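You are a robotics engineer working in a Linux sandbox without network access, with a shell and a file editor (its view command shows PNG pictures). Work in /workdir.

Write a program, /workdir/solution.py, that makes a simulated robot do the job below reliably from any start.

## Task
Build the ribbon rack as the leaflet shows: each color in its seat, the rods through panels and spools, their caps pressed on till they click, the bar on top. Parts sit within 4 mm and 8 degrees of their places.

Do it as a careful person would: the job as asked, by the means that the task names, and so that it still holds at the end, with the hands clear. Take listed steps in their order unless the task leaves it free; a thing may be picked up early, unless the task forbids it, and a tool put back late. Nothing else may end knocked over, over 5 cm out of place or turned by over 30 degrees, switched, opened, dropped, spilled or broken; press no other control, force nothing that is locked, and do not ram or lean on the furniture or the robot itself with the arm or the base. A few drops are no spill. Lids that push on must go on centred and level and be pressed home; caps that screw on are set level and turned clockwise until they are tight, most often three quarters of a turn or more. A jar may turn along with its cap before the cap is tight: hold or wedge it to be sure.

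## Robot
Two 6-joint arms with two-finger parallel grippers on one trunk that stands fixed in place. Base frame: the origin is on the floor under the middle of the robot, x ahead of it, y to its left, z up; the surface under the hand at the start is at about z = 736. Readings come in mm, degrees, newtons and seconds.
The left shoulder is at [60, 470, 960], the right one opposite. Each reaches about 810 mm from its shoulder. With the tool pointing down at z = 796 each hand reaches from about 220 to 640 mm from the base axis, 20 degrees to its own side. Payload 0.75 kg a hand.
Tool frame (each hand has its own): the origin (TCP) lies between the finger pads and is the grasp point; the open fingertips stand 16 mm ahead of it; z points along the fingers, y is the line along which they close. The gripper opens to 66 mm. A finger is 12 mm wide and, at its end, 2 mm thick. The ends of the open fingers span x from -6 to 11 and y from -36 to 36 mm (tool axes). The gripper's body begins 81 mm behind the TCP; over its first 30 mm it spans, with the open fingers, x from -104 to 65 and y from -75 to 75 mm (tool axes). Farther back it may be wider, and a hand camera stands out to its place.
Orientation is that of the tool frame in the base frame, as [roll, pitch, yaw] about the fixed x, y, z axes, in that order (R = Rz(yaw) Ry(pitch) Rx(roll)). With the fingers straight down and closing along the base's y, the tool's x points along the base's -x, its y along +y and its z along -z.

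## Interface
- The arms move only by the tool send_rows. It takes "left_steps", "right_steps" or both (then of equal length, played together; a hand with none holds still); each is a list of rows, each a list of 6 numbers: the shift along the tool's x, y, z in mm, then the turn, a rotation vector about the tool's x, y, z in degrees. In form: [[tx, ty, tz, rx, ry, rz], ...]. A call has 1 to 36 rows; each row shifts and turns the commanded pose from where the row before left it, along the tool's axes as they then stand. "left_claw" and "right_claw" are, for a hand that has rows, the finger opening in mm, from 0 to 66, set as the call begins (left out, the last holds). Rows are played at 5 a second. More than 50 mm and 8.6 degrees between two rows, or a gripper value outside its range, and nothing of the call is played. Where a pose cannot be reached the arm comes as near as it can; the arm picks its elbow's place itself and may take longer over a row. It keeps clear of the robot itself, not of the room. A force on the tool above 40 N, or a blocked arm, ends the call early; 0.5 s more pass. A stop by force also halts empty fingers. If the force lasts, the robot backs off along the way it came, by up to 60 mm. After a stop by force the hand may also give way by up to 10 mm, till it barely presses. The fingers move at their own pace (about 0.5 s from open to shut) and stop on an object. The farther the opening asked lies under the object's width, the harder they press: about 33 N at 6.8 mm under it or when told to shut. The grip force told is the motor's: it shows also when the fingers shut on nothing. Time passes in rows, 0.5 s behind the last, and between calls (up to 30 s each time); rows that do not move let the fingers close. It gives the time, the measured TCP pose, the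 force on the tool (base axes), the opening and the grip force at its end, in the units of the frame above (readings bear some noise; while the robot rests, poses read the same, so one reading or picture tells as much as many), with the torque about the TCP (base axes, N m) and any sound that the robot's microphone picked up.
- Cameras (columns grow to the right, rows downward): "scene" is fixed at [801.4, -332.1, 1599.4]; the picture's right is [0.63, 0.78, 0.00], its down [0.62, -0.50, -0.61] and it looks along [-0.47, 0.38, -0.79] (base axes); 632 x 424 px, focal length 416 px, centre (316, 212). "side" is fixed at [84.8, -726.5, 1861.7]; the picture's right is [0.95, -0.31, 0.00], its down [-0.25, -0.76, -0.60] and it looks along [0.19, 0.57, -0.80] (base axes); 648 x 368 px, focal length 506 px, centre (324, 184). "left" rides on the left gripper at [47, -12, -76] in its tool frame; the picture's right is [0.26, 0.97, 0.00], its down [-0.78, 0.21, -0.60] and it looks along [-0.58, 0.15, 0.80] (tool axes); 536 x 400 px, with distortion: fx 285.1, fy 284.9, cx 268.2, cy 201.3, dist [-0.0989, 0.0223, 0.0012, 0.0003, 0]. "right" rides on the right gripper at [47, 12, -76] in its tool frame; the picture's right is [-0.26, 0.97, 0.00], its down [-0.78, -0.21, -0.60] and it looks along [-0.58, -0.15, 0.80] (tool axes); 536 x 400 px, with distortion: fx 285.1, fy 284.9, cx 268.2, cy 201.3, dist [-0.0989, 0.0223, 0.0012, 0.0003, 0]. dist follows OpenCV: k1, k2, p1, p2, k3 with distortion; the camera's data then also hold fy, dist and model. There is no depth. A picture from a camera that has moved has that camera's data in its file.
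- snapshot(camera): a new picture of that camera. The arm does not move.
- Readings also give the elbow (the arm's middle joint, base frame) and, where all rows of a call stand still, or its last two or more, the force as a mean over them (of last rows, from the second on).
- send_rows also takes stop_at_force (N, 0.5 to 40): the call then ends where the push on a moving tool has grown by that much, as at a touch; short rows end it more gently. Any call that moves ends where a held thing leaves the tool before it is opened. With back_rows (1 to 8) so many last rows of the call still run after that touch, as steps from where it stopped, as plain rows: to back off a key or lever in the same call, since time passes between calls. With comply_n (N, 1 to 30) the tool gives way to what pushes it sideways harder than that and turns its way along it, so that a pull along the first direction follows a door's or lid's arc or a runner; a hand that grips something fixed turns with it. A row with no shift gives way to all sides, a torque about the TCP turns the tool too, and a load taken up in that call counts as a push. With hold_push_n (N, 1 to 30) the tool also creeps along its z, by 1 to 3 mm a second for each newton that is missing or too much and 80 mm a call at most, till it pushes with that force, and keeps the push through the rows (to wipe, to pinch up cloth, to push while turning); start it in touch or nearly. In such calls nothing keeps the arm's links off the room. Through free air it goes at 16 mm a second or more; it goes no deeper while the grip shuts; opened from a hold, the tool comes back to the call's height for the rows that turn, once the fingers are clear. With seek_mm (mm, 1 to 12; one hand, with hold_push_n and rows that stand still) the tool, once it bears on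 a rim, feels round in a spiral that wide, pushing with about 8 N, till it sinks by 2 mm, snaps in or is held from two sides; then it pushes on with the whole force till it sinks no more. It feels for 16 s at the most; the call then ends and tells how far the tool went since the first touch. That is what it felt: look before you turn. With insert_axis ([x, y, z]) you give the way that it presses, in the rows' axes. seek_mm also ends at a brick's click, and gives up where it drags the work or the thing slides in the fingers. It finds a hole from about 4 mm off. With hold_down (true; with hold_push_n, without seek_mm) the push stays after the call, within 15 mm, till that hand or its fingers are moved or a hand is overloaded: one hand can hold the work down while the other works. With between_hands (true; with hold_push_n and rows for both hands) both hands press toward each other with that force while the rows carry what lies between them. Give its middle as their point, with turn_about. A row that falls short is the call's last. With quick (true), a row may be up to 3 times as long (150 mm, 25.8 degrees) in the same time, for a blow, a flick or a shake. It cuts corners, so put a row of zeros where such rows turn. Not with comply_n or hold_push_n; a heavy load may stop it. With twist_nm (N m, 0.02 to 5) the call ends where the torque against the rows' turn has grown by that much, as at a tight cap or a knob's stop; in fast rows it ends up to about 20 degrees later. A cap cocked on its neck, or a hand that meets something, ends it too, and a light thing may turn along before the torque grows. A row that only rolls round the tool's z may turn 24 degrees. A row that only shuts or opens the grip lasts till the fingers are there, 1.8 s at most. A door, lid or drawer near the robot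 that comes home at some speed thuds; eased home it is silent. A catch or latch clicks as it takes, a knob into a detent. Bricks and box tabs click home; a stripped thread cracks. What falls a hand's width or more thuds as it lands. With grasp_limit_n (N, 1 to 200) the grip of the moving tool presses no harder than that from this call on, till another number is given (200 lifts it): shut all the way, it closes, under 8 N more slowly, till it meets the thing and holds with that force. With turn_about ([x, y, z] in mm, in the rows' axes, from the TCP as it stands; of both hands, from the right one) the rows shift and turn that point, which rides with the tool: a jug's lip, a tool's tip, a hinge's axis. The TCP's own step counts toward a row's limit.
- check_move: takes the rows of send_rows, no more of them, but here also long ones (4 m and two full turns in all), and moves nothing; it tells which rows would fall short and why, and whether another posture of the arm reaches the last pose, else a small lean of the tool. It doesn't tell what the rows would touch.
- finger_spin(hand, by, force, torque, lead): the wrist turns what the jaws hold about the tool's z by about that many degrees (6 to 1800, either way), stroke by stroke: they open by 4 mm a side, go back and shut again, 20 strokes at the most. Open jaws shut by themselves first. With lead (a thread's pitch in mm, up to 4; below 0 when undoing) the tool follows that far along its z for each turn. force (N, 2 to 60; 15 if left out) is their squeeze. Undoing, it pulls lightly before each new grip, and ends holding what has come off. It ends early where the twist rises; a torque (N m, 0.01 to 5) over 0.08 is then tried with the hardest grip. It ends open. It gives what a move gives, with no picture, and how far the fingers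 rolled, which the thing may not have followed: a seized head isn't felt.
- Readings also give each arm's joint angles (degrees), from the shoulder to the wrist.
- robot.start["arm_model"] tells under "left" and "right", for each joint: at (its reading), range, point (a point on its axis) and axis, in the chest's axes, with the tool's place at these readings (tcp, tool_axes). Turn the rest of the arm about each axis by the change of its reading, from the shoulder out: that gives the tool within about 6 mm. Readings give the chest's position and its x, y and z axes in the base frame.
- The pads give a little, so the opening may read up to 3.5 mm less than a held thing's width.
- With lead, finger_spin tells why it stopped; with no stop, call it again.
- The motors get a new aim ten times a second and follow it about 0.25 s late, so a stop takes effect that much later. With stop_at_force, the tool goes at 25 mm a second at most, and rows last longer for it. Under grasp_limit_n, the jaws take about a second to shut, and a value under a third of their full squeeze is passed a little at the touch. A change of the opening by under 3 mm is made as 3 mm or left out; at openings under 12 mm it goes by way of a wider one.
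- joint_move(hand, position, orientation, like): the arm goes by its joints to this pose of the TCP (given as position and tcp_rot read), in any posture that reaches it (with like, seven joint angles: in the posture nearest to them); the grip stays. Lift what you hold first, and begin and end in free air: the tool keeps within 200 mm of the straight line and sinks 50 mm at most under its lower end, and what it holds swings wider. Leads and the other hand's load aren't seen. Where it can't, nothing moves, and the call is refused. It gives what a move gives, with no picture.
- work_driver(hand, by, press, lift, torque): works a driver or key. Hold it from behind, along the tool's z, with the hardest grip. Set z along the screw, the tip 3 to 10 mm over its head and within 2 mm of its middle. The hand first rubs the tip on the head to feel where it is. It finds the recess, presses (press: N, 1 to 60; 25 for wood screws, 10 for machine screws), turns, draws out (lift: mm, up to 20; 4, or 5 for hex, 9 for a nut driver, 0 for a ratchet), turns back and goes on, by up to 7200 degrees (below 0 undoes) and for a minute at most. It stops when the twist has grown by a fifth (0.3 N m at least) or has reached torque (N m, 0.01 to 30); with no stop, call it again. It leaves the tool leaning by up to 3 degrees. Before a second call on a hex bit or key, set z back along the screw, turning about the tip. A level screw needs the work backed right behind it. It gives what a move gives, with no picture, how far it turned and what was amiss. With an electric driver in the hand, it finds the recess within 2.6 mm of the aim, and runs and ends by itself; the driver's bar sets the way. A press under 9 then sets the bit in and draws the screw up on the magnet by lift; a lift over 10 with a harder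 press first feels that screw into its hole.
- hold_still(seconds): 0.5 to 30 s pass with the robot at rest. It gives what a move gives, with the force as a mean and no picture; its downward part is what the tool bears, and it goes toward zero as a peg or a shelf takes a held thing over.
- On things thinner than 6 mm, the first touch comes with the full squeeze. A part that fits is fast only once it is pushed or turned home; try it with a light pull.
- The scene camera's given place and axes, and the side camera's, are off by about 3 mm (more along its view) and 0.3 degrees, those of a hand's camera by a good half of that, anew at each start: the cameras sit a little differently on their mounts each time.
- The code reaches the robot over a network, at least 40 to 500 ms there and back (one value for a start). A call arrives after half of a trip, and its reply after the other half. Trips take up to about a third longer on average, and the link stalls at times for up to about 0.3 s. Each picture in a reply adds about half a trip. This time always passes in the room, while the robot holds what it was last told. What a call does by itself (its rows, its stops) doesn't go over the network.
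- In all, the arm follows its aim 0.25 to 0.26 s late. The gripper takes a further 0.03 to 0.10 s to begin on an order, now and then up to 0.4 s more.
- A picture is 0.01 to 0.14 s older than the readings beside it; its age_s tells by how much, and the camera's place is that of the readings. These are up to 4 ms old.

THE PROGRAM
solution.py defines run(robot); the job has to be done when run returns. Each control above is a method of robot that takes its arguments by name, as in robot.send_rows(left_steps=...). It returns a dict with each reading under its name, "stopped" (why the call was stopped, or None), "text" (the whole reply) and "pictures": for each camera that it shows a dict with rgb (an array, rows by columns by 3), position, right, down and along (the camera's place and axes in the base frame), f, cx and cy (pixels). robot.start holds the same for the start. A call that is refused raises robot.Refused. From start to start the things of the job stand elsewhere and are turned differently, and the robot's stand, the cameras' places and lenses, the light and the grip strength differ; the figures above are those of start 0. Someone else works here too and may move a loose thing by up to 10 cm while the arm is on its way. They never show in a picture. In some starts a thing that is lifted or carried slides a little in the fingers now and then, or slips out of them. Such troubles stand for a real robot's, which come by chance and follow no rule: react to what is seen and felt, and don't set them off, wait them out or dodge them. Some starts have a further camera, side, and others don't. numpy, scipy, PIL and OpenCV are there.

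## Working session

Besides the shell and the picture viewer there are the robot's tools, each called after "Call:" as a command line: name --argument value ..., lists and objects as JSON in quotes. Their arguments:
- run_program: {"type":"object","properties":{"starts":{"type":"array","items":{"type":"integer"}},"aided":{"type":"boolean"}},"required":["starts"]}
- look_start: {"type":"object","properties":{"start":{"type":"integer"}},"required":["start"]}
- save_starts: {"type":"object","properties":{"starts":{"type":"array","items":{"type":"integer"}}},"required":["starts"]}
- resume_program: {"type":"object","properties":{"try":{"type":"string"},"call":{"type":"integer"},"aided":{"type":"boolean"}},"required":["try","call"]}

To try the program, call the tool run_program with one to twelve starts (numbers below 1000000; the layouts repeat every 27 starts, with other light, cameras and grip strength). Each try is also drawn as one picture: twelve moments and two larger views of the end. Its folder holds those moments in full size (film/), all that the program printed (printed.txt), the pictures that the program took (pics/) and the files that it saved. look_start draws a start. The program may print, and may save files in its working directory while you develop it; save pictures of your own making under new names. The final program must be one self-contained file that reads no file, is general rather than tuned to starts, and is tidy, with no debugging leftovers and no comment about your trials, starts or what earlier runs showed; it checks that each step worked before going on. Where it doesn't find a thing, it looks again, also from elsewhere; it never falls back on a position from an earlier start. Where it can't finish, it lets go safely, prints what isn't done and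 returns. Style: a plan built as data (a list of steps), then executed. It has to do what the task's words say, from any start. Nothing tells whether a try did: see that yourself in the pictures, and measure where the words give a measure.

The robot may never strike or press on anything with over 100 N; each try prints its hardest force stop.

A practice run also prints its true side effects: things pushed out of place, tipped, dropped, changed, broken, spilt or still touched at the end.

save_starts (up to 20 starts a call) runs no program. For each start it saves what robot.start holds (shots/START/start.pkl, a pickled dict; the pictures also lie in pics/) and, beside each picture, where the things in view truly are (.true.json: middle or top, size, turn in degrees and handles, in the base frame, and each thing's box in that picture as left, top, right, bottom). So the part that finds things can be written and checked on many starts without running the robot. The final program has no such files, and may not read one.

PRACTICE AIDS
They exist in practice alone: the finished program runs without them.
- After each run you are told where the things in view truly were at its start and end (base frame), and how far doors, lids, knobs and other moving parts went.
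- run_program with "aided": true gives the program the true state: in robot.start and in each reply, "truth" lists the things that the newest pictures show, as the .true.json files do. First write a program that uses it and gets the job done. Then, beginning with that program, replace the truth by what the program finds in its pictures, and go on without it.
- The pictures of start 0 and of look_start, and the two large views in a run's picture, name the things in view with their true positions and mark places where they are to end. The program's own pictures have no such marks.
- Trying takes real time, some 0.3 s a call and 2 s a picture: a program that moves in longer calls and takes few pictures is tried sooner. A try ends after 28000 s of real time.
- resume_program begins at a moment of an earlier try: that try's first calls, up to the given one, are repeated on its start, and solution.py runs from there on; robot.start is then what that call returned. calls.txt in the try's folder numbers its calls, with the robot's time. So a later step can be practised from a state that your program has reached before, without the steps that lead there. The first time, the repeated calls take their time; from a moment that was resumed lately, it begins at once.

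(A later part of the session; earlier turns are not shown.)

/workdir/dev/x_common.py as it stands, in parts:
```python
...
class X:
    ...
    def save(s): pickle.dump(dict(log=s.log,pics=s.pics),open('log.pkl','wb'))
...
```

```bash
cd /workdir; grep -n "" runs/049_start105/calls.txt | sed -n '425,500p' | cut -c1-170
```

```text
425:425 760.4 s send_rows
426:426 762.4 s send_rows
427:427 762.5 s snapshot
428:428 764.9 s send_rows
429:429 766.9 s send_rows
430:430 766.9 s snapshot
431:431 769.4 s send_rows
432:432 771.4 s send_rows
433:433 773.2 s send_rows
434:434 775.0 s send_rows
435:435 776.9 s send_rows
436:436 778.4 s send_rows
437:437 780.8 s send_rows
438:438 782.4 s send_rows
439:439 784.9 s send_rows
440:440 787.3 s send_rows
441:441 789.8 s send_rows
442:442 795.1 s send_rows
443:443 798.1 s send_rows
444:444 798.2 s snapshot
445:445 800.6 s send_rows
446:446 800.7 s snapshot
447:447 802.6 s send_rows
448:448 804.2 s send_rows
449:449 807.0 s send_rows
450:450 807.1 s snapshot
451:451 811.1 s send_rows
452:452 817.2 s send_rows
453:453 817.3 s snapshot
454:454 818.1 s snapshot
455:455 820.5 s send_rows
456:456 820.6 s snapshot
457:457 822.5 s snapshot
458:458 824.6 s send_rows
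459:459 826.6 s send_rows
460:460 828.6 s send_rows
461:461 830.9 s send_rows
462:462 831.0 s snapshot
463:463 833.1 s snapshot
464:464 835.2 s send_rows
465:465 835.3 s snapshot
466:466 837.5 s snapshot
467:467 840.1 s send_rows
468:468 842.5 s send_rows
469:469 844.5 s send_rows
470:470 844.6 s snapshot
471:471 846.6 s send_rows
472:472 849.0 s send_rows
473:473 850.4 s send_rows
474:474 851.8 s send_rows
475:475 854.2 s send_rows
476:476 855.5 s send_rows
477:477 860.9 s send_rows
478:478 864.8 s send_rows
479:479 864.9 s snapshot
480:480 865.0 s snapshot
481:481 865.1 s snapshot
482:482 865.3 s snapshot
483:483 887.5 s send_rows
484:484 890.7 s send_rows
485:485 890.8 s snapshot
486:486 891.0 s snapshot
487:487 891.1 s snapshot
488:488 891.2 s snapshot
489:489 916.6 s send_rows
490:490 919.2 s send_rows
491:491 919.3 s snapshot
492:492 919.5 s snapshot
493:493 919.6 s snapshot
494:494 919.7 s snapshot
495:495 935.2 s send_rows
496:496 938.0 s send_rows
497:497 938.1 s snapshot
498:498 938.2 s snapshot
499:499 938.3 s snapshot
500:500 938.5 s snapshot
```

```bash
cd /workdir; ls runs/049_start105/pics/*.png | sed 's/.*\///' | awk -F_ '$1>=425 && $1<=492' | tr '\n' ' '; cat > dev/sheet2.py <<'P'
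import sys,glob
from PIL import Image,ImageDraw
run=sys.argv[1]; fs=[glob.glob(f'/workdir/runs/{run}/pics/{int(n):03d}_*.png')[0] for n in sys.argv[2:]]
cols=3 if len(fs)>4 else 2; W,H=(536,400) if cols==3 else (804,600)
im=Image.new('RGB',(cols*W,H*((len(fs)+cols-1)//cols)))
for i,f in enumerate(fs):
    p=Image.open(f).convert('RGB'); s=min(W/p.width,H/p.height); p=p.resize((int(p.width*s),int(p.height*s)),Image.BICUBIC)
    ImageDraw.Draw(p).text((4,4),f.split('/')[-1],fill=(255,255,0)); im.paste(p,((i%cols)*W,(i//cols)*H))
im.save('/workdir/v/a.png')
P
python dev/sheet2.py 049_start105 446 450 453 454 462 463 465 466 470
```

```text
427_right.png 429_right.png 434_right.png 449_right.png 451_right.png 455_right.png 457_left.png 459_left.png 463_right.png 465_right.png 469_right.png 472_right.png 476_right.png 490_left.png 492_left.png Traceback (most recent call last):
  File "/workdir/dev/sheet2.py", line 3, in <module>
    run=sys.argv[1]; fs=[glob.glob(f'/workdir/runs/{run}/pics/{int(n):03d}_*.png')[0] for n in sys.argv[2:]]
                         ~~~~~~~~~~~~~~~~~~~~~~~~~~~~~~~~~~~~~~~~~~~~~~~~~~~~~~~~~^^^
IndexError: list index out of range
```

View /workdir/v/a.png

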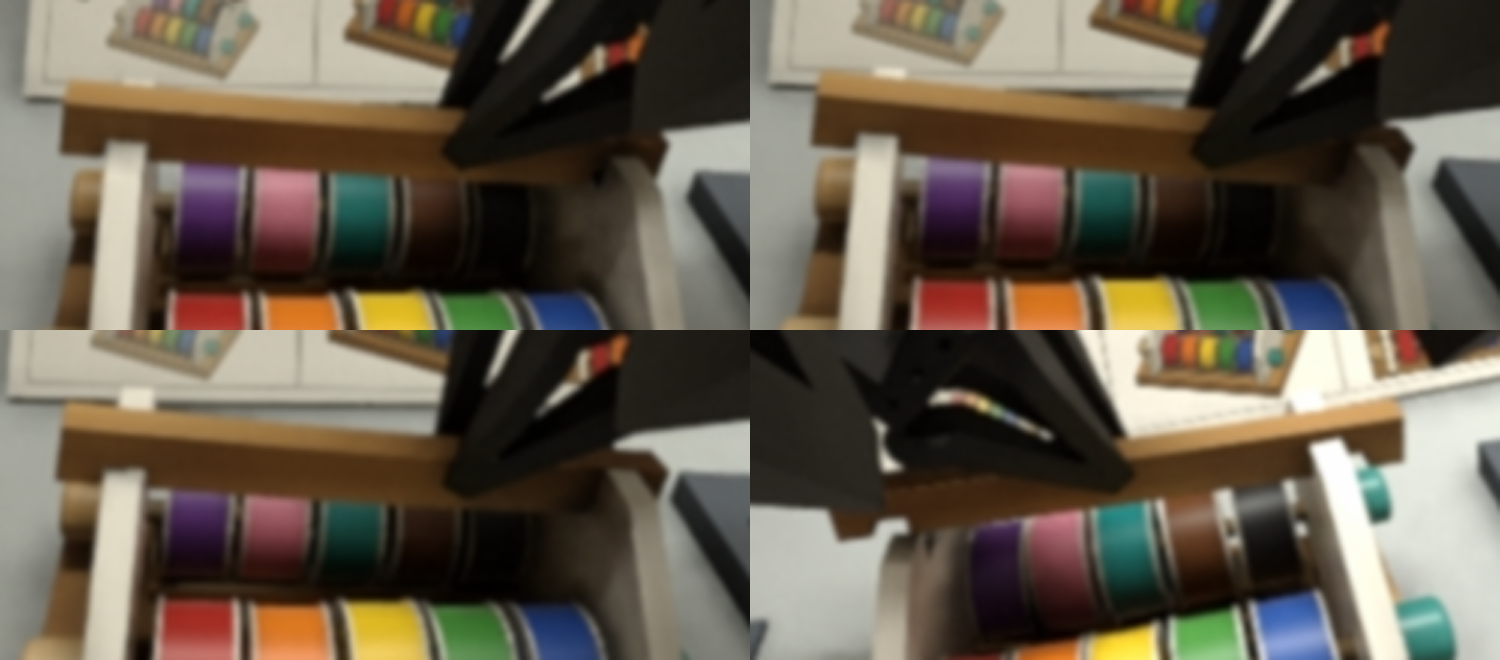

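```bash
cd /workdir; cat runs/049_start105/pics/427_right.json | head -c 600; echo; python - <<'P'
import glob,os,re
R='/workdir/runs/049_start105'
calls=[l.split() for l in open(R+'/calls.txt')]
snaps=[c for c in calls if c[-1]=='snapshot']
pics=sorted((f for f in glob.glob(R+'/pics/*.png') if not os.path.basename(f).startswith('000')),key=lambda f:int(os.path.basename(f).split('_')[0]))
print(len(snaps),len(pics))
for c,p in zip(snaps,pics):
    if 425<int(c[0])<492: print(c[0],c[1],os.path.basename(p))
P
```

```text
{"position": [486.7, -85.2, 846.6], "right": [-0.9491, 0.235, -0.2099], "down": [-0.1202, 0.3456, 0.9306], "along": [0.2913, 0.9084, -0.2998], "f": 285.1, "cx": 268.2, "cy": 201.3, "fy": 284.9, "dist": [-0.0989, 0.0223, 0.0012, 0.0003, 0], "model": "radial", "age_s": 0.032}
408 408
427 762.5 472_right.png
430 766.9 476_right.png
444 798.2 490_left.png
446 800.7 492_left.png
450 807.1 497_left.png
453 817.3 500_right.png
454 818.1 501_left.png
456 820.6 503_right.png
457 822.5 504_left.png
462 831.0 509_right.png
463 833.1 510_left.png
465 835.3 512_right.png
466 837.5 513_left.png
470 844.6 517_left.png
479 864.9 527_side.png
480 865.0 528_scene.png
481 865.1 529_right.png
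482 865.3 530_left.png
485 890.8 533_side.png
486 891.0 534_scene.png
487 891.1 535_right.png
488 891.2 536_left.png
491 919.3 539_side.png
```

```bash
cd /workdir; python dev/sheet2.py 049_start105 492 497 500 503 509 512 513 517 527
```

```text
(no output)
```

View /workdir/v/a.png

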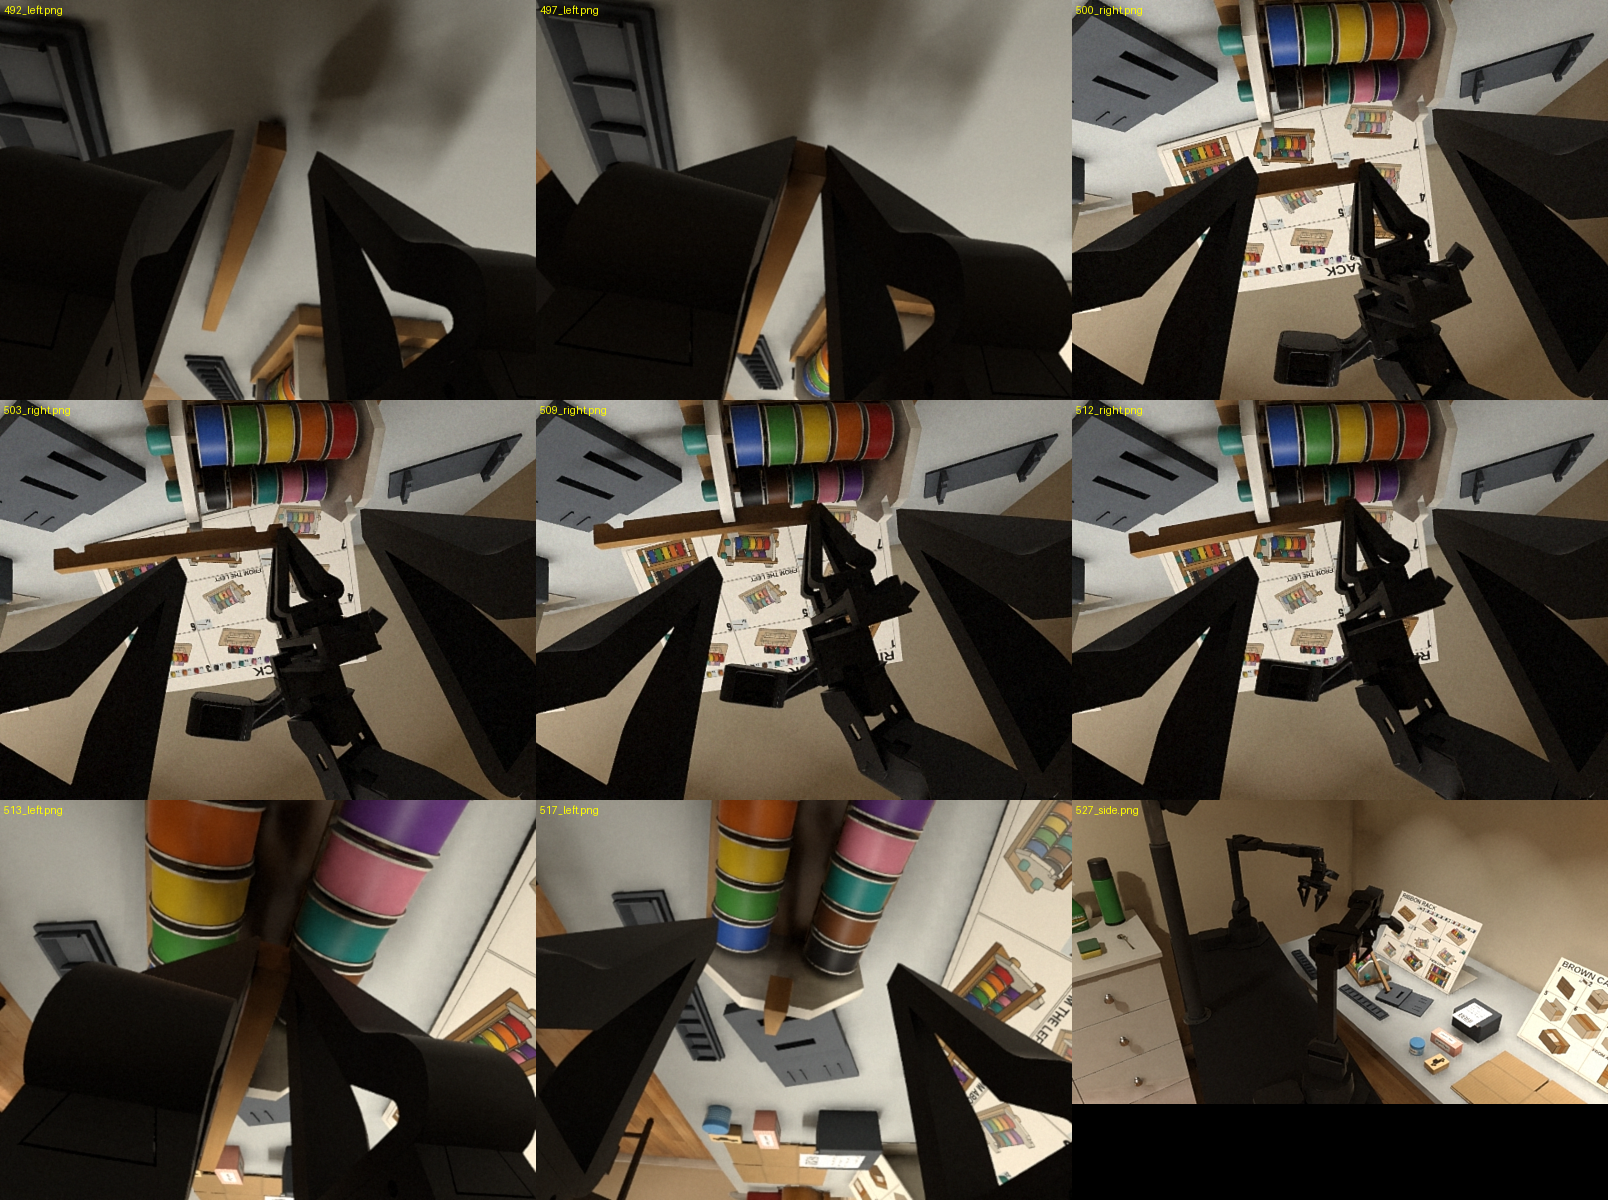

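```bash
cd /workdir/dev; cat src/30_picture.py src/60_sight.py
```

```text
# ---------------------------------------------------------------------------------------------------
# Pictures, and the outlines of shapes in them

UNSHADE = np.eye(3) - 0.2  # lets brightness count less than hue


class Picture:
    """One picture with its lens. The camera's axes are x to the right, y down and z along the view."""

    def __init__(self, data):
        self.rgb = cv2.GaussianBlur(np.asarray(data["rgb"], np.float32), (0, 0), 0.7)
        self.size = np.array(self.rgb.shape[1::-1])
        self.focal = np.array([data["f"], data.get("fy", data["f"])], float)
        self.centre = np.array([data["cx"], data["cy"]], float) - 0.5
        self.bend = np.array(data.get("dist", np.zeros(5)), float)
        self.told_pose = rigid(np.c_[data["right"], data["down"], data["along"], data["position"]])

    def _bent(self, flat):
        k1, k2, p1, p2, k3 = self.bend
        x, y = flat[..., 0], flat[..., 1]
        r2 = x * x + y * y
        radial = 1 + r2 * (k1 + r2 * (k2 + r2 * k3))
        return np.stack([x * radial + 2 * p1 * x * y + p2 * (r2 + 2 * x * x),
                         y * radial + p1 * (r2 + 2 * y * y) + 2 * p2 * x * y], -1)

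    def project(self, points):
        """Pixels of points in the camera's axes; those behind it land far outside the picture."""
        flat = np.clip(points[..., :2] / np.maximum(points[..., 2:], 1e-3), -4, 4)
        return self._bent(flat) * self.focal + self.centre

    def rays(self, pixels):
        wanted = (pixels - self.centre) / self.focal
        flat = wanted.copy()
        for _ in range(8):
            flat += wanted - self._bent(flat)
        return unit(np.concatenate([flat, np.ones_like(flat[..., :1])], -1))

    def shows(self, pixels, border=3):
        return np.all((pixels >= border) & (pixels <= self.size - 1 - border), -1)

    def colours(self, pixels):
        """Colours at a two-dimensional array of pixels."""
        return cv2.remap(self.rgb, pixels.astype(np.float32), None, cv2.INTER_LINEAR,
                         borderMode=cv2.BORDER_REPLICATE)


def cast(scene, rays):
    """Depth, owner, stuff and normal of what rays meet in a scene: a list of (shape, pose in the camera)."""
    depth = np.full(len(rays), np.inf)
    owner = np.full(len(rays), -1)
    stuff = np.full(len(rays), TABLE)
    normal = np.zeros((len(rays), 3))
    for number, (shape, pose) in enumerate(scene):
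        middles = apply(pose, shape.middles)
        slack = np.sum(middles ** 2, 1) - shape.radii ** 2
        near = middles @ rays.T > np.where(slack > 0, np.sqrt(np.abs(slack)), -np.inf)[:, None]
        eye = inverse(pose)[:3, 3]
        for solid, mask in zip(shape.solids, near):
            chosen = np.flatnonzero(mask)
            if len(chosen):
                entry, face = solid.hit(eye, rays[chosen] @ pose[:3, :3])
                closer = entry < depth[chosen]
                chosen = chosen[closer]
                depth[chosen], owner[chosen], stuff[chosen] = entry[closer], number, STUFFS.index(solid.stuff)
                normal[chosen] = face[closer] @ pose[:3, :3].T
    return depth, owner, stuff, normal


class Outline:
    """Points on those edges of a scene that the picture should show, and the edges found near them."""

    def __init__(self, picture, scene, wanted, spacing):
        self.picture = picture
        parts = [self._sample(number, *scene[number], spacing) for number in wanted]
        self.owner, self.points, self.tangents = map(np.concatenate, zip(*parts))
        self.pixels = picture.project(self.points)
        along = unit(picture.project(self.points + 0.1 * self.tangents) - self.pixels)
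        self.across = along[:, ::-1] * (1, -1)
        count = max(1, len(self.pixels))
        self._keep(picture.shows(self.pixels))
        depth, in_front, _, _ = cast(scene, unit(self.points))
        clear = depth > np.linalg.norm(self.points, axis=1) - 0.4
        self.share_in_view = float(np.sum(clear | np.isin(in_front, wanted)) / count)
        self._keep(clear)
        _, owner_a, stuff_a, normal_a = cast(scene, picture.rays(self.pixels - 1.4 * self.across))
        _, owner_b, stuff_b, normal_b = cast(scene, picture.rays(self.pixels + 1.4 * self.across))
        self.contrast = LOG_COLOURS[stuff_b] - LOG_COLOURS[stuff_a]
        self.bold = np.linalg.norm(self.contrast, axis=1) > 0.5
        self.outer = owner_a != owner_b
        differs = (stuff_a != stuff_b) | (np.sum(normal_a * normal_b, 1) < 0.85)
        masked = (stuff_a == BULK) | (stuff_b == BULK)
        self._keep(differs & ~masked & ((owner_a == self.owner) | (owner_b == self.owner)))

    def _keep(self, mask):
        for name, value in list(vars(self).items()):
            if isinstance(value, np.ndarray):
                setattr(self, name, value[mask])

    def _sample(self, number, shape, pose, spacing):
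        starts, ends, face_a, face_b = shape.edges.transpose(1, 0, 2)
        sight = inverse(pose)[:3, 3] - (starts + ends) / 2
        front_a, front_b = np.sum(face_a * sight, 1) > 0, np.sum(face_b * sight, 1) > 0
        seen = (front_a != front_b) | (front_a & shape.sharp)
        lengths = np.linalg.norm(np.cross(ends - starts, sight), axis=1) / np.sum(sight ** 2, 1)
        marks = np.r_[0, np.cumsum(np.minimum(lengths, 2) * seen * shape.stress * self.picture.focal[0] / spacing)]
        at = np.arange(0.5, marks[-1])
        edge = np.searchsorted(marks, at, "right") - 1
        share = (at - marks[edge]) / (marks[edge + 1] - marks[edge])
        run = ends[edge] - starts[edge]
        return np.full(len(at), number), apply(pose, starts[edge] + share[:, None] * run), unit(run) @ pose[:3, :3].T

    def slopes(self):
        """How many pixels each point moves across its edge per small step of its owner, in camera axes."""
        pull = np.stack([np.sum((self.picture.project(self.points + 0.01 * axis) - self.pixels) * self.across, 1)
                         for axis in np.eye(3)], 1) / 0.01
        return np.c_[pull, np.cross(self.points, pull)]

    def search(self, reach):
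        """Offsets (pixels across each edge) of the best edges within reach, and their worth from 0 to 1."""
        steps = np.arange(-reach - 3, reach + 4)
        line = self.pixels[:, None] + steps[None, :, None] * self.across[:, None]
        along = self.across[:, None, ::-1] * (1.5, -1.5)
        one, other = self.picture.colours(line + along), self.picture.colours(line - along)
        profile = (one + other + self.picture.colours(line)) / 3
        rise = np.linalg.norm(profile[:, 3:-1] - profile[:, 1:-3], axis=2)
        before, peak, after = rise[:, :-2], rise[:, 1:-1], rise[:, 2:]
        sideways = np.linalg.norm((one - other)[:, 3:-3], axis=2) / 1.5
        logs = np.log(profile + DARK_LEVEL)
        change = logs[:, 5:-1] - logs[:, 1:-5]
        amount = np.linalg.norm(change, axis=2)
        expected = np.linalg.norm(self.contrast, axis=1)[:, None]
        cosines = [np.sum(unit(change @ mix) * unit(self.contrast @ mix)[:, None], 2) for mix in (np.eye(3), UNSHADE)]
        agreement = np.clip(1.3 * np.maximum(*cosines), 0, 1) ** 2
        worth = np.where(self.bold[:, None], agreement * np.tanh(amount / (0.3 * expected + 1e-6)) ** 2,
                         0.6 * np.tanh(amount / 0.2) ** 2)
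        worth *= np.exp(-(sideways / (0.45 * peak + 1)) ** 2) * np.tanh(peak / 6) ** 2
        worth *= (peak > before) & (peak >= after) & self.picture.shows(line[:, 3:-3], 1)
        offsets = steps[3:-3] + np.clip(0.5 * (before - after) / np.minimum(before - 2 * peak + after, -1e-6), -1, 1)
        best = np.argsort(-worth, 1)[:, :2 + reach // 6]
        return np.take_along_axis(offsets, best, 1), np.take_along_axis(worth, best, 1)


def settle(slopes, offsets, worth, weight, start, blur, final=0.7):
    """The step, in units of its own prior spread, that best lays the outline points on found edges.

    Returns it with the information that the edges gave and how well each point is matched.
    """
    step, eye = start.copy(), np.eye(len(start))
    for sigma in np.r_[np.geomspace(max(blur, final), final, 7), final, final]:
        misses = offsets - (slopes @ step)[:, None]
        votes = worth * np.exp(-0.5 * (misses / sigma) ** 2)
        matched = votes.sum(1)
        aim = np.sum(votes * offsets, 1) / np.maximum(matched, 1e-9)
        pull = slopes * (weight * matched / (matched + 0.25) / sigma ** 2)[:, None]
        information = pull.T @ slopes
        step = np.linalg.solve(information + eye, pull.T @ aim)
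    return step, information, np.minimum(matched, 1)


def best_step(slopes, offsets, worth, weight, random):
    """Like settle, but first tries many steps that the prior allows, so as not to slip by an edge."""
    values, vectors = np.linalg.eigh(slopes.T @ (slopes * weight[:, None]) / weight.sum())
    spreads, modes = np.sqrt(np.abs(values[-8:])), vectors[:, -8:]
    some = random.choice(len(slopes), 250, p=weight / weight.sum())
    moves = (slopes[some] @ modes).astype(np.float32)
    near_offsets, near_worth = offsets[some].astype(np.float32), worth[some].astype(np.float32)
    blur = max(1.2, 0.3 * spreads[-1])
    tries = (1.2 * random.standard_normal((900, len(spreads)))).astype(np.float32)
    while True:
        misses = near_offsets - (tries @ moves.T)[:, :, None]
        fit = (near_worth * np.maximum(0, 1 - (misses / (2 * blur)) ** 2)).max(2).mean(1)
        tries = tries[np.argsort(0.5 * np.sum(tries ** 2, 1) - 2 * weight.sum() * fit)[:30]]
        if blur <= 1.2:
            break
        scatter = np.minimum(0.6, 0.7 * blur / np.maximum(spreads, 1e-6))
        tries = np.vstack([tries] + [tries + scatter * random.standard_normal(tries.shape) for _ in range(14)])
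        tries, blur = tries.astype(np.float32), max(1.2, 0.7 * blur)
    starts = (tries[0], tries[3], np.zeros(len(spreads)))
    results = [settle(slopes, offsets, worth, weight, modes @ start, 2.0) for start in starts]
    return max(results, key=lambda result: 2 * weight @ result[2] - 0.5 * result[0] @ result[0])


# ---------------------------------------------------------------------------------------------------
# Seeing

WORK_AREA = np.array([[170, -750], [760, 1000]])
TONES = np.array([[1, 1, 1], [1, 0, -1], [-1, 2, -1]]) / [[3], [2], [4]]  # brightness and two kinds of hue
# The share of an outline that a picture bears out, the share that is in view, the weight of the edges that agree.
Fit = collections.namedtuple("Fit", "match in_view evidence world")


def in_work_area(points):
    return np.all((points[..., :2] > WORK_AREA[0]) & (points[..., :2] < WORK_AREA[1]), -1)


def grid(low, high, step):
    return np.stack(np.meshgrid(np.arange(low[0], high[0], step), np.arange(low[1], high[1], step)), -1)


TABLE_SPOTS = np.insert(grid(*WORK_AREA, 10).reshape(-1, 2), 2, 0, axis=1)
SPOT_TREE = KDTree(TABLE_SPOTS)


def spots_under(name, pose):
    """Which of TABLE_SPOTS lie under a thing in that pose on the table, or next to it."""
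    sides = ConvexHull(apply(pose, SHAPES[name].corners)[:, :2]).equations
    return np.all(TABLE_SPOTS[:, :2] @ sides[:, :2].T + sides[:, 2] < 10, 1)


def fair_shares(stuffs):
    """Weights for samples that give small patches of a colour a say."""
    weights = np.bincount(stuffs)[stuffs] ** -0.5
    return weights / weights.sum()


def surface_samples(pieces, random):
    """Points, normals and stuffs on (shape, pose) pieces that stand on the table, and on the table round them."""
    corners = np.vstack([apply(pose, shape.corners) for shape, pose in pieces])
    middle, size = (corners.min(0) + corners.max(0)) / 2, np.linalg.norm(np.ptp(corners, axis=0)) / 2 + 20
    rays = unit(np.insert(grid((-size, -size), (size, size), 2.5), 2, 3000, axis=-1))
    flat, found = rays.reshape(-1, 3), []
    for slant, side in ((45, 45), (45, 135), (45, 225), (45, 315), (0, 0)):
        eye = shift(*middle) @ turn(Z, side * DEG) @ turn(X, np.pi - slant * DEG) @ shift(z=-3000)
        depth, owner, stuff, normal = cast([(shape, inverse(eye) @ pose) for shape, pose in pieces], flat)
        depth[owner < 0] = eye[2, 3] / flat[owner < 0, 2]
        samples = np.c_[apply(eye, flat * depth[:, None]), normal @ eye[:3, :3].T + np.outer(owner < 0, Z), stuff]
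        found.append(samples[(owner >= 0) & np.isin(stuff, PAINTED)])
    away = cv2.distanceTransform((owner < 0).reshape(rays.shape[:2]).astype(np.uint8), cv2.DIST_L2, 3).ravel()
    found, around = np.vstack(found), samples[(away > 2) & (away < 6)]
    chosen = np.vstack([random.choice(found, 130, p=fair_shares(found[:, 6].astype(int))), random.choice(around, 50)])
    return chosen[:, :3], chosen[:, 3:6], chosen[:, 6].astype(int)


class Sight:
    """Compares one picture with a world, and corrects the world by it."""

    def __init__(self, camera, picture):
        self.frame, self.picture = f"{camera} camera", picture
        self.random = np.random.default_rng(0)
        self.likeness = None

    def _scene(self, world):
        names = [*HANDS, *world.things()]
        to_camera = inverse(world.pose(self.frame))
        return names, [(world.shape(name), to_camera @ world.pose(name)) for name in names]

    def _outline(self, world, wanted):
        """The outline of the wanted things, which of them each point belongs to, and the points' weights."""
        names, scene = self._scene(world)
        numbers = [names.index(name) for name in wanted]
        outline = Outline(self.picture, scene, numbers, spacing=3)
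        member = np.argmax(outline.owner[:, None] == numbers, 1)
        weight = np.where(outline.bold, 0.15, 0.05)
        return outline, member, weight / np.maximum(1, np.bincount(member, weight, len(wanted)) / 25)[member]

    def _window(self, world, names, margin=0):
        """The corners of the part of the picture that those things lie in."""
        pixels = np.vstack([self.picture.project(apply(world.pose(name, self.frame), world.shape(name).corners))
                            for name in names])
        return np.clip([pixels.min(0) - margin, pixels.max(0) + margin], 0, self.picture.size - 1)

    def fit(self, world, wanted):
        """Lays the wanted things' outlines on the picture's edges."""
        wanted = [name for name in wanted if np.ptp(self._window(world, [name]), axis=0).min() > 2]
        if not wanted:
            return
        own = world.slopes(self.frame)
        to_camera = adjoint(inverse(world.pose(self.frame)))
        motions = np.array([to_camera @ (world.slopes(name) - own) for name in wanted])
        modes = world.modes(np.vstack(motions * np.repeat([1, 100], 3)[:, None]))
        motions, step, information = motions @ modes, np.zeros(modes.shape[1]), None
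        for attempt in range(4):
            outline, member, weight = self._outline(world, wanted)
            if len(member) < 12:
                break
            slopes = np.einsum("ni,nij->nj", outline.slopes(), motions[member])
            spread = np.percentile(np.linalg.norm(slopes, axis=1), 80) if attempt == 0 else 1.5
            offsets, worth = outline.search(int(np.clip(3 * spread, 5, 60)))
            offsets += (slopes @ step)[:, None]
            if spread > 2:
                better, information, _ = best_step(slopes, offsets, worth, weight, self.random)
            else:
                better, information, _ = settle(slopes, offsets, worth, weight, step, spread + 0.5)
            world.correct(modes @ (better - step))
            moved, step = np.abs(slopes @ (better - step)).max(), better
            if moved < 1.5:
                break
        if information is not None:
            world.learn(modes, information)

    def edge_match(self, world, wanted):
        """How well the picture bears out the things' outlines."""
        outline, _, weight = self._outline(world, wanted)
        if not outline.outer.any():
            return Fit(0, 0, 0, world)
        offsets, worth = outline.search(4)
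        votes = np.sum(worth * np.exp(-0.5 * (offsets / 1.1) ** 2), 1)
        matched = np.minimum(1, votes / np.where(outline.bold, 0.7, 0.4))
        return Fit(np.average(matched, weights=weight * outline.outer), outline.share_in_view, matched @ weight, world)

    def tried_fit(self, world, name, spread, about=np.eye(4), start=np.zeros(6)):
        """Fits a thing with all on it in a copy of the world, after a step and a loosening in the axes of a pose."""
        trial = world.copy()
        trial.local[name] = rigid(trial.local[name] @ about @ from_step(start) @ inverse(about))
        trial.loosen(name, spread, about)
        self.fit(trial, trial.things(name))
        return self.edge_match(trial, trial.things(name))

    def _on_level(self, world, pixels, height):
        """Where rays through the pixels meet the level of that height, in the table's frame."""
        eye = world.pose(self.frame, "table")
        rays = self.picture.rays(pixels) @ eye[:3, :3].T
        return eye[:3, 3] + rays * (eye[2, 3] - height) / np.maximum(-rays[..., 2:], 1e-3)

    def _light(self, world):
        """The colour that the table would have at each pixel, shadows included."""
        pixels = grid((4, 4), self.picture.size, 8)
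        owner = cast(self._scene(world)[1], self.picture.rays(pixels.reshape(-1, 2)))[1].reshape(pixels.shape[:2])
        beside = cv2.dilate((owner >= len(HANDS)).astype(np.uint8), np.ones((7, 7))) > 0
        region = (beside if beside.sum() > 300 else in_work_area(self._on_level(world, pixels, 0))) & (owner < 0)
        seen = self.picture.colours(pixels) + 1
        sample = seen[region | ~region.any()]
        usual = np.median(sample[sample[:, 2] >= 0.65 * np.percentile(sample[:, 2], 90)], 0)
        shade = np.log(seen / usual)
        grey = np.all(np.abs(shade @ TONES.T + (0.25, 0, 0)) < (0.5, 0.1, 0.05), 2) & (owner < 0)
        sums = cv2.GaussianBlur(np.insert(shade, 3, 1, axis=2) * grey[..., None], (0, 0), 4)
        return usual * np.exp(cv2.resize(sums[..., :3] / (sums[..., 3:] + 0.05), self.picture.size.tolist()))

    def _likeness(self, world):
        """For each stuff, a map from 0 to 1 of how much each pixel looks like it."""
        if self.likeness is None:
            relative = self.picture.rgb / self._light(world)
            tones = (np.log(relative * TABLE_LEVEL + DARK_LEVEL) @ TONES.T).astype(np.float32)
            costs = []
            for stuff, tone in zip(STUFFS, LOG_COLOURS @ TONES.T):
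                hue = np.linalg.norm(tone[1:])
                spread = np.array([0.25 if stuff == "table" else 0.4, 0.04 + 0.22 * hue, 0.025 + 0.08 * hue])
                costs.append((tones - tone.astype(np.float32)) ** 2 @ (0.5 / spread ** 2) + np.log(spread.prod()))
            self.likeness = np.exp(np.minimum(np.min(costs, 0), -1.0) - costs).astype(np.float32)
            for stuff, alike in (("white", "paper"), ("table", "white"), ("paper", "table")):
                own = self.likeness[STUFFS.index(stuff)]
                np.maximum(own, 0.9 * self.likeness[STUFFS.index(alike)], out=own)
        return self.likeness

    def colour_match(self, world, wanted):
        """How well the things' colours are where they should be, and how bare the table is round them (0 to 1)."""
        names, scene = self._scene(world)
        low, high = self._window(world, wanted, margin=10).astype(int)
        stride = 1 + int(np.sqrt(np.prod(high - low)) / 70)
        pixels = grid(low, high + 1, stride)
        _, owner, stuff, _ = cast(scene, self.picture.rays(pixels.reshape(-1, 2)))
        likeness = self._likeness(world)[stuff, pixels[..., 1].ravel(), pixels[..., 0].ravel()]
        own = np.isin(owner, [names.index(name) for name in wanted])
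        away = cv2.distanceTransform((~own).reshape(pixels.shape[:2]).astype(np.uint8), cv2.DIST_L2, 3).ravel()
        own &= np.isin(stuff, PAINTED)
        around = (owner < 0) & (away > 2.5 / stride) & (away < 6 / stride + 1)
        return (likeness[own] @ fair_shares(stuff[own]) if own.any() else 0.0,
                likeness[around].mean() if around.any() else 1.0)

    def bareness(self, world):
        """For each of TABLE_SPOTS: above 0 if it looks like the bare table, below 0 if not, 0 if it is out of sight."""
        pixels = self.picture.project(apply(world.pose("table", self.frame), TABLE_SPOTS))
        nearest = np.clip(pixels + 0.5, 0, self.picture.size - 1).astype(int)
        in_sight = self.picture.shows(pixels) & (cast(self._scene(world)[1], self.picture.rays(nearest))[1] < 0)
        return in_sight * (cv2.blur(self._likeness(world)[TABLE], (3, 3))[nearest[:, 1], nearest[:, 0]] - 0.6)

    def likely_places(self, world, pieces, odds):
        """Up to three poses on the table for pieces that are not yet in the world, given odds for TABLE_SPOTS."""
        points, normals, stuffs = surface_samples(pieces, self.random)
        inside = stuffs != TABLE
        pixels = grid((0, 0), self.picture.size, 3)
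        likeness, eye = self._likeness(world), world.pose(self.frame, "table")
        _, owner, stuff, _ = cast(self._scene(world)[1], self.picture.rays(pixels.reshape(-1, 2)))
        as_expected = likeness[stuff, pixels[..., 1].ravel(), pixels[..., 0].ravel()] > 0.1
        taken = ((owner >= 0) & (as_expected | (owner < len(HANDS)))).reshape(pixels.shape[:2])

        def scores(places):
            turns = Rotation.from_rotvec(places[:, 2:] * Z).as_matrix().transpose(0, 2, 1)
            at = points @ turns + (places * (1, 1, 0))[:, None]
            facing = np.maximum(np.sum(normals @ turns * unit(eye[:3, 3] - at[:, :1]), -1), 1e-3)
            seen = self.picture.project(apply(inverse(eye), at))
            column, row = np.clip(seen + 0.5, 0, self.picture.size - 1).astype(int).transpose(2, 0, 1)
            good = np.where(self.picture.shows(seen) & ~taken[row // 3, column // 3],
                            likeness[stuffs, row, column], np.where(inside, 0.2, 0.7))
            return (np.average(good[:, inside], 1, facing[:, inside]) * (0.1 + 0.9 * good[:, ~inside].mean(1) ** 2)
                    * in_work_area(places) * odds[SPOT_TREE.query(places * (1, 1, 0))[1]])

        def turned_round(places):
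            across = points[:, 0].min() + points[:, 0].max()
            return places + np.c_[across * np.cos(places[:, 2]), across * np.sin(places[:, 2]), [np.pi] * len(places)]

        seeds = []
        for sample in np.flatnonzero(inside)[:24]:
            spots = self._on_level(world, pixels, points[sample, 2])
            worth = likeness[stuffs[sample], ::3, ::3] ** 2 * (in_work_area(spots) & ~taken) + 1e-9
            spots = self.random.choice(spots.reshape(-1, 3), 300, p=worth.ravel() / worth.sum())
            turns = Rotation.from_rotvec(self.random.uniform(-np.pi, np.pi, (300, 1)) * Z)
            seeds.append(np.c_[(spots - turns.apply(points[sample]))[:, :2], turns.as_rotvec()[:, 2]])
        places, lever = np.vstack(seeds), np.array([1, 1, np.abs(points[:, :2]).max()])
        values = scores(places)
        for count, scatter in ((400, 14), (300, 10), (200, 8), (100, 6), (100, 4), (60, 3)):
            places = places[np.argsort(-values)[:count]]
            places[count // 2:] = turned_round(places[:count // 2])
            tries = places + np.insert(self.random.normal(0, scatter, (9, count, 3)), 0, 0, axis=0) / lever
            tried = scores(tries.reshape(-1, 3)).reshape(10, count)
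            places, values = tries[tried.argmax(0), np.arange(count)], tried.max(0)
        best = []
        while len(best) < 3 and values.max() > 0.15:
            place = places[values.argmax()]
            best.append(shift(*place[:2]) @ turn(Z, place[2]))
            values[(np.linalg.norm((places - place)[:, :2], axis=1) < 35) & (np.cos(places[:, 2] - place[2]) > 0.8)] = 0
        return best

    def supposing(self, world, name, pose, propped=False):
        """A copy of the world that has the thing in about that pose on the table, or propped up over it."""
        guess = world.copy()
        guess.put(name, "table", pose, play(0, 0))
        guess.loosen(name, play((80, 80, 0), (0, 0, 20)) + propped * play(12 * Z, (12, 12, 0)),
                     inverse(pose) @ shift(*pose[:3, 3]))
        guess.tie(name, self.frame, guess.pose(name, self.frame), play(12, 8))
        return guess

    def guesses(self, world, name, restings, homes, odds):
        """Copies of the world that have the thing somewhere on the table, or in one of its (holder, pose) homes."""
        for resting in restings:
            pieces = [(SHAPES[name], resting)] + [(SHAPES[part], resting @ world.local[part])
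                                                  for part in SHAPES if world.parent.get(part) == name]
            for place in self.likely_places(world, pieces, odds):
                yield self.supposing(world, name, place @ resting)
        for (holder, pose), spread in itertools.product(homes, (SEATED, play(4, 6))):
            if world.lineage(holder):
                guess = world.copy()
                guess.put(name, holder, pose, free_play(name, spread))
                yield guess

    def judge(self, guess, name):
        """Fits a thing in a guessed world, and tells how well the picture bears it out (0 to 1)."""
        self.fit(guess, guess.things(name))
        edges, in_view, *_ = self.edge_match(guess, guess.things(name))
        colours, bare = self.colour_match(guess, guess.things(name))
        return edges * colours * (bare ** 2 * in_view if guess.parent[name] == "table" else min(1, 3 * in_view))
```

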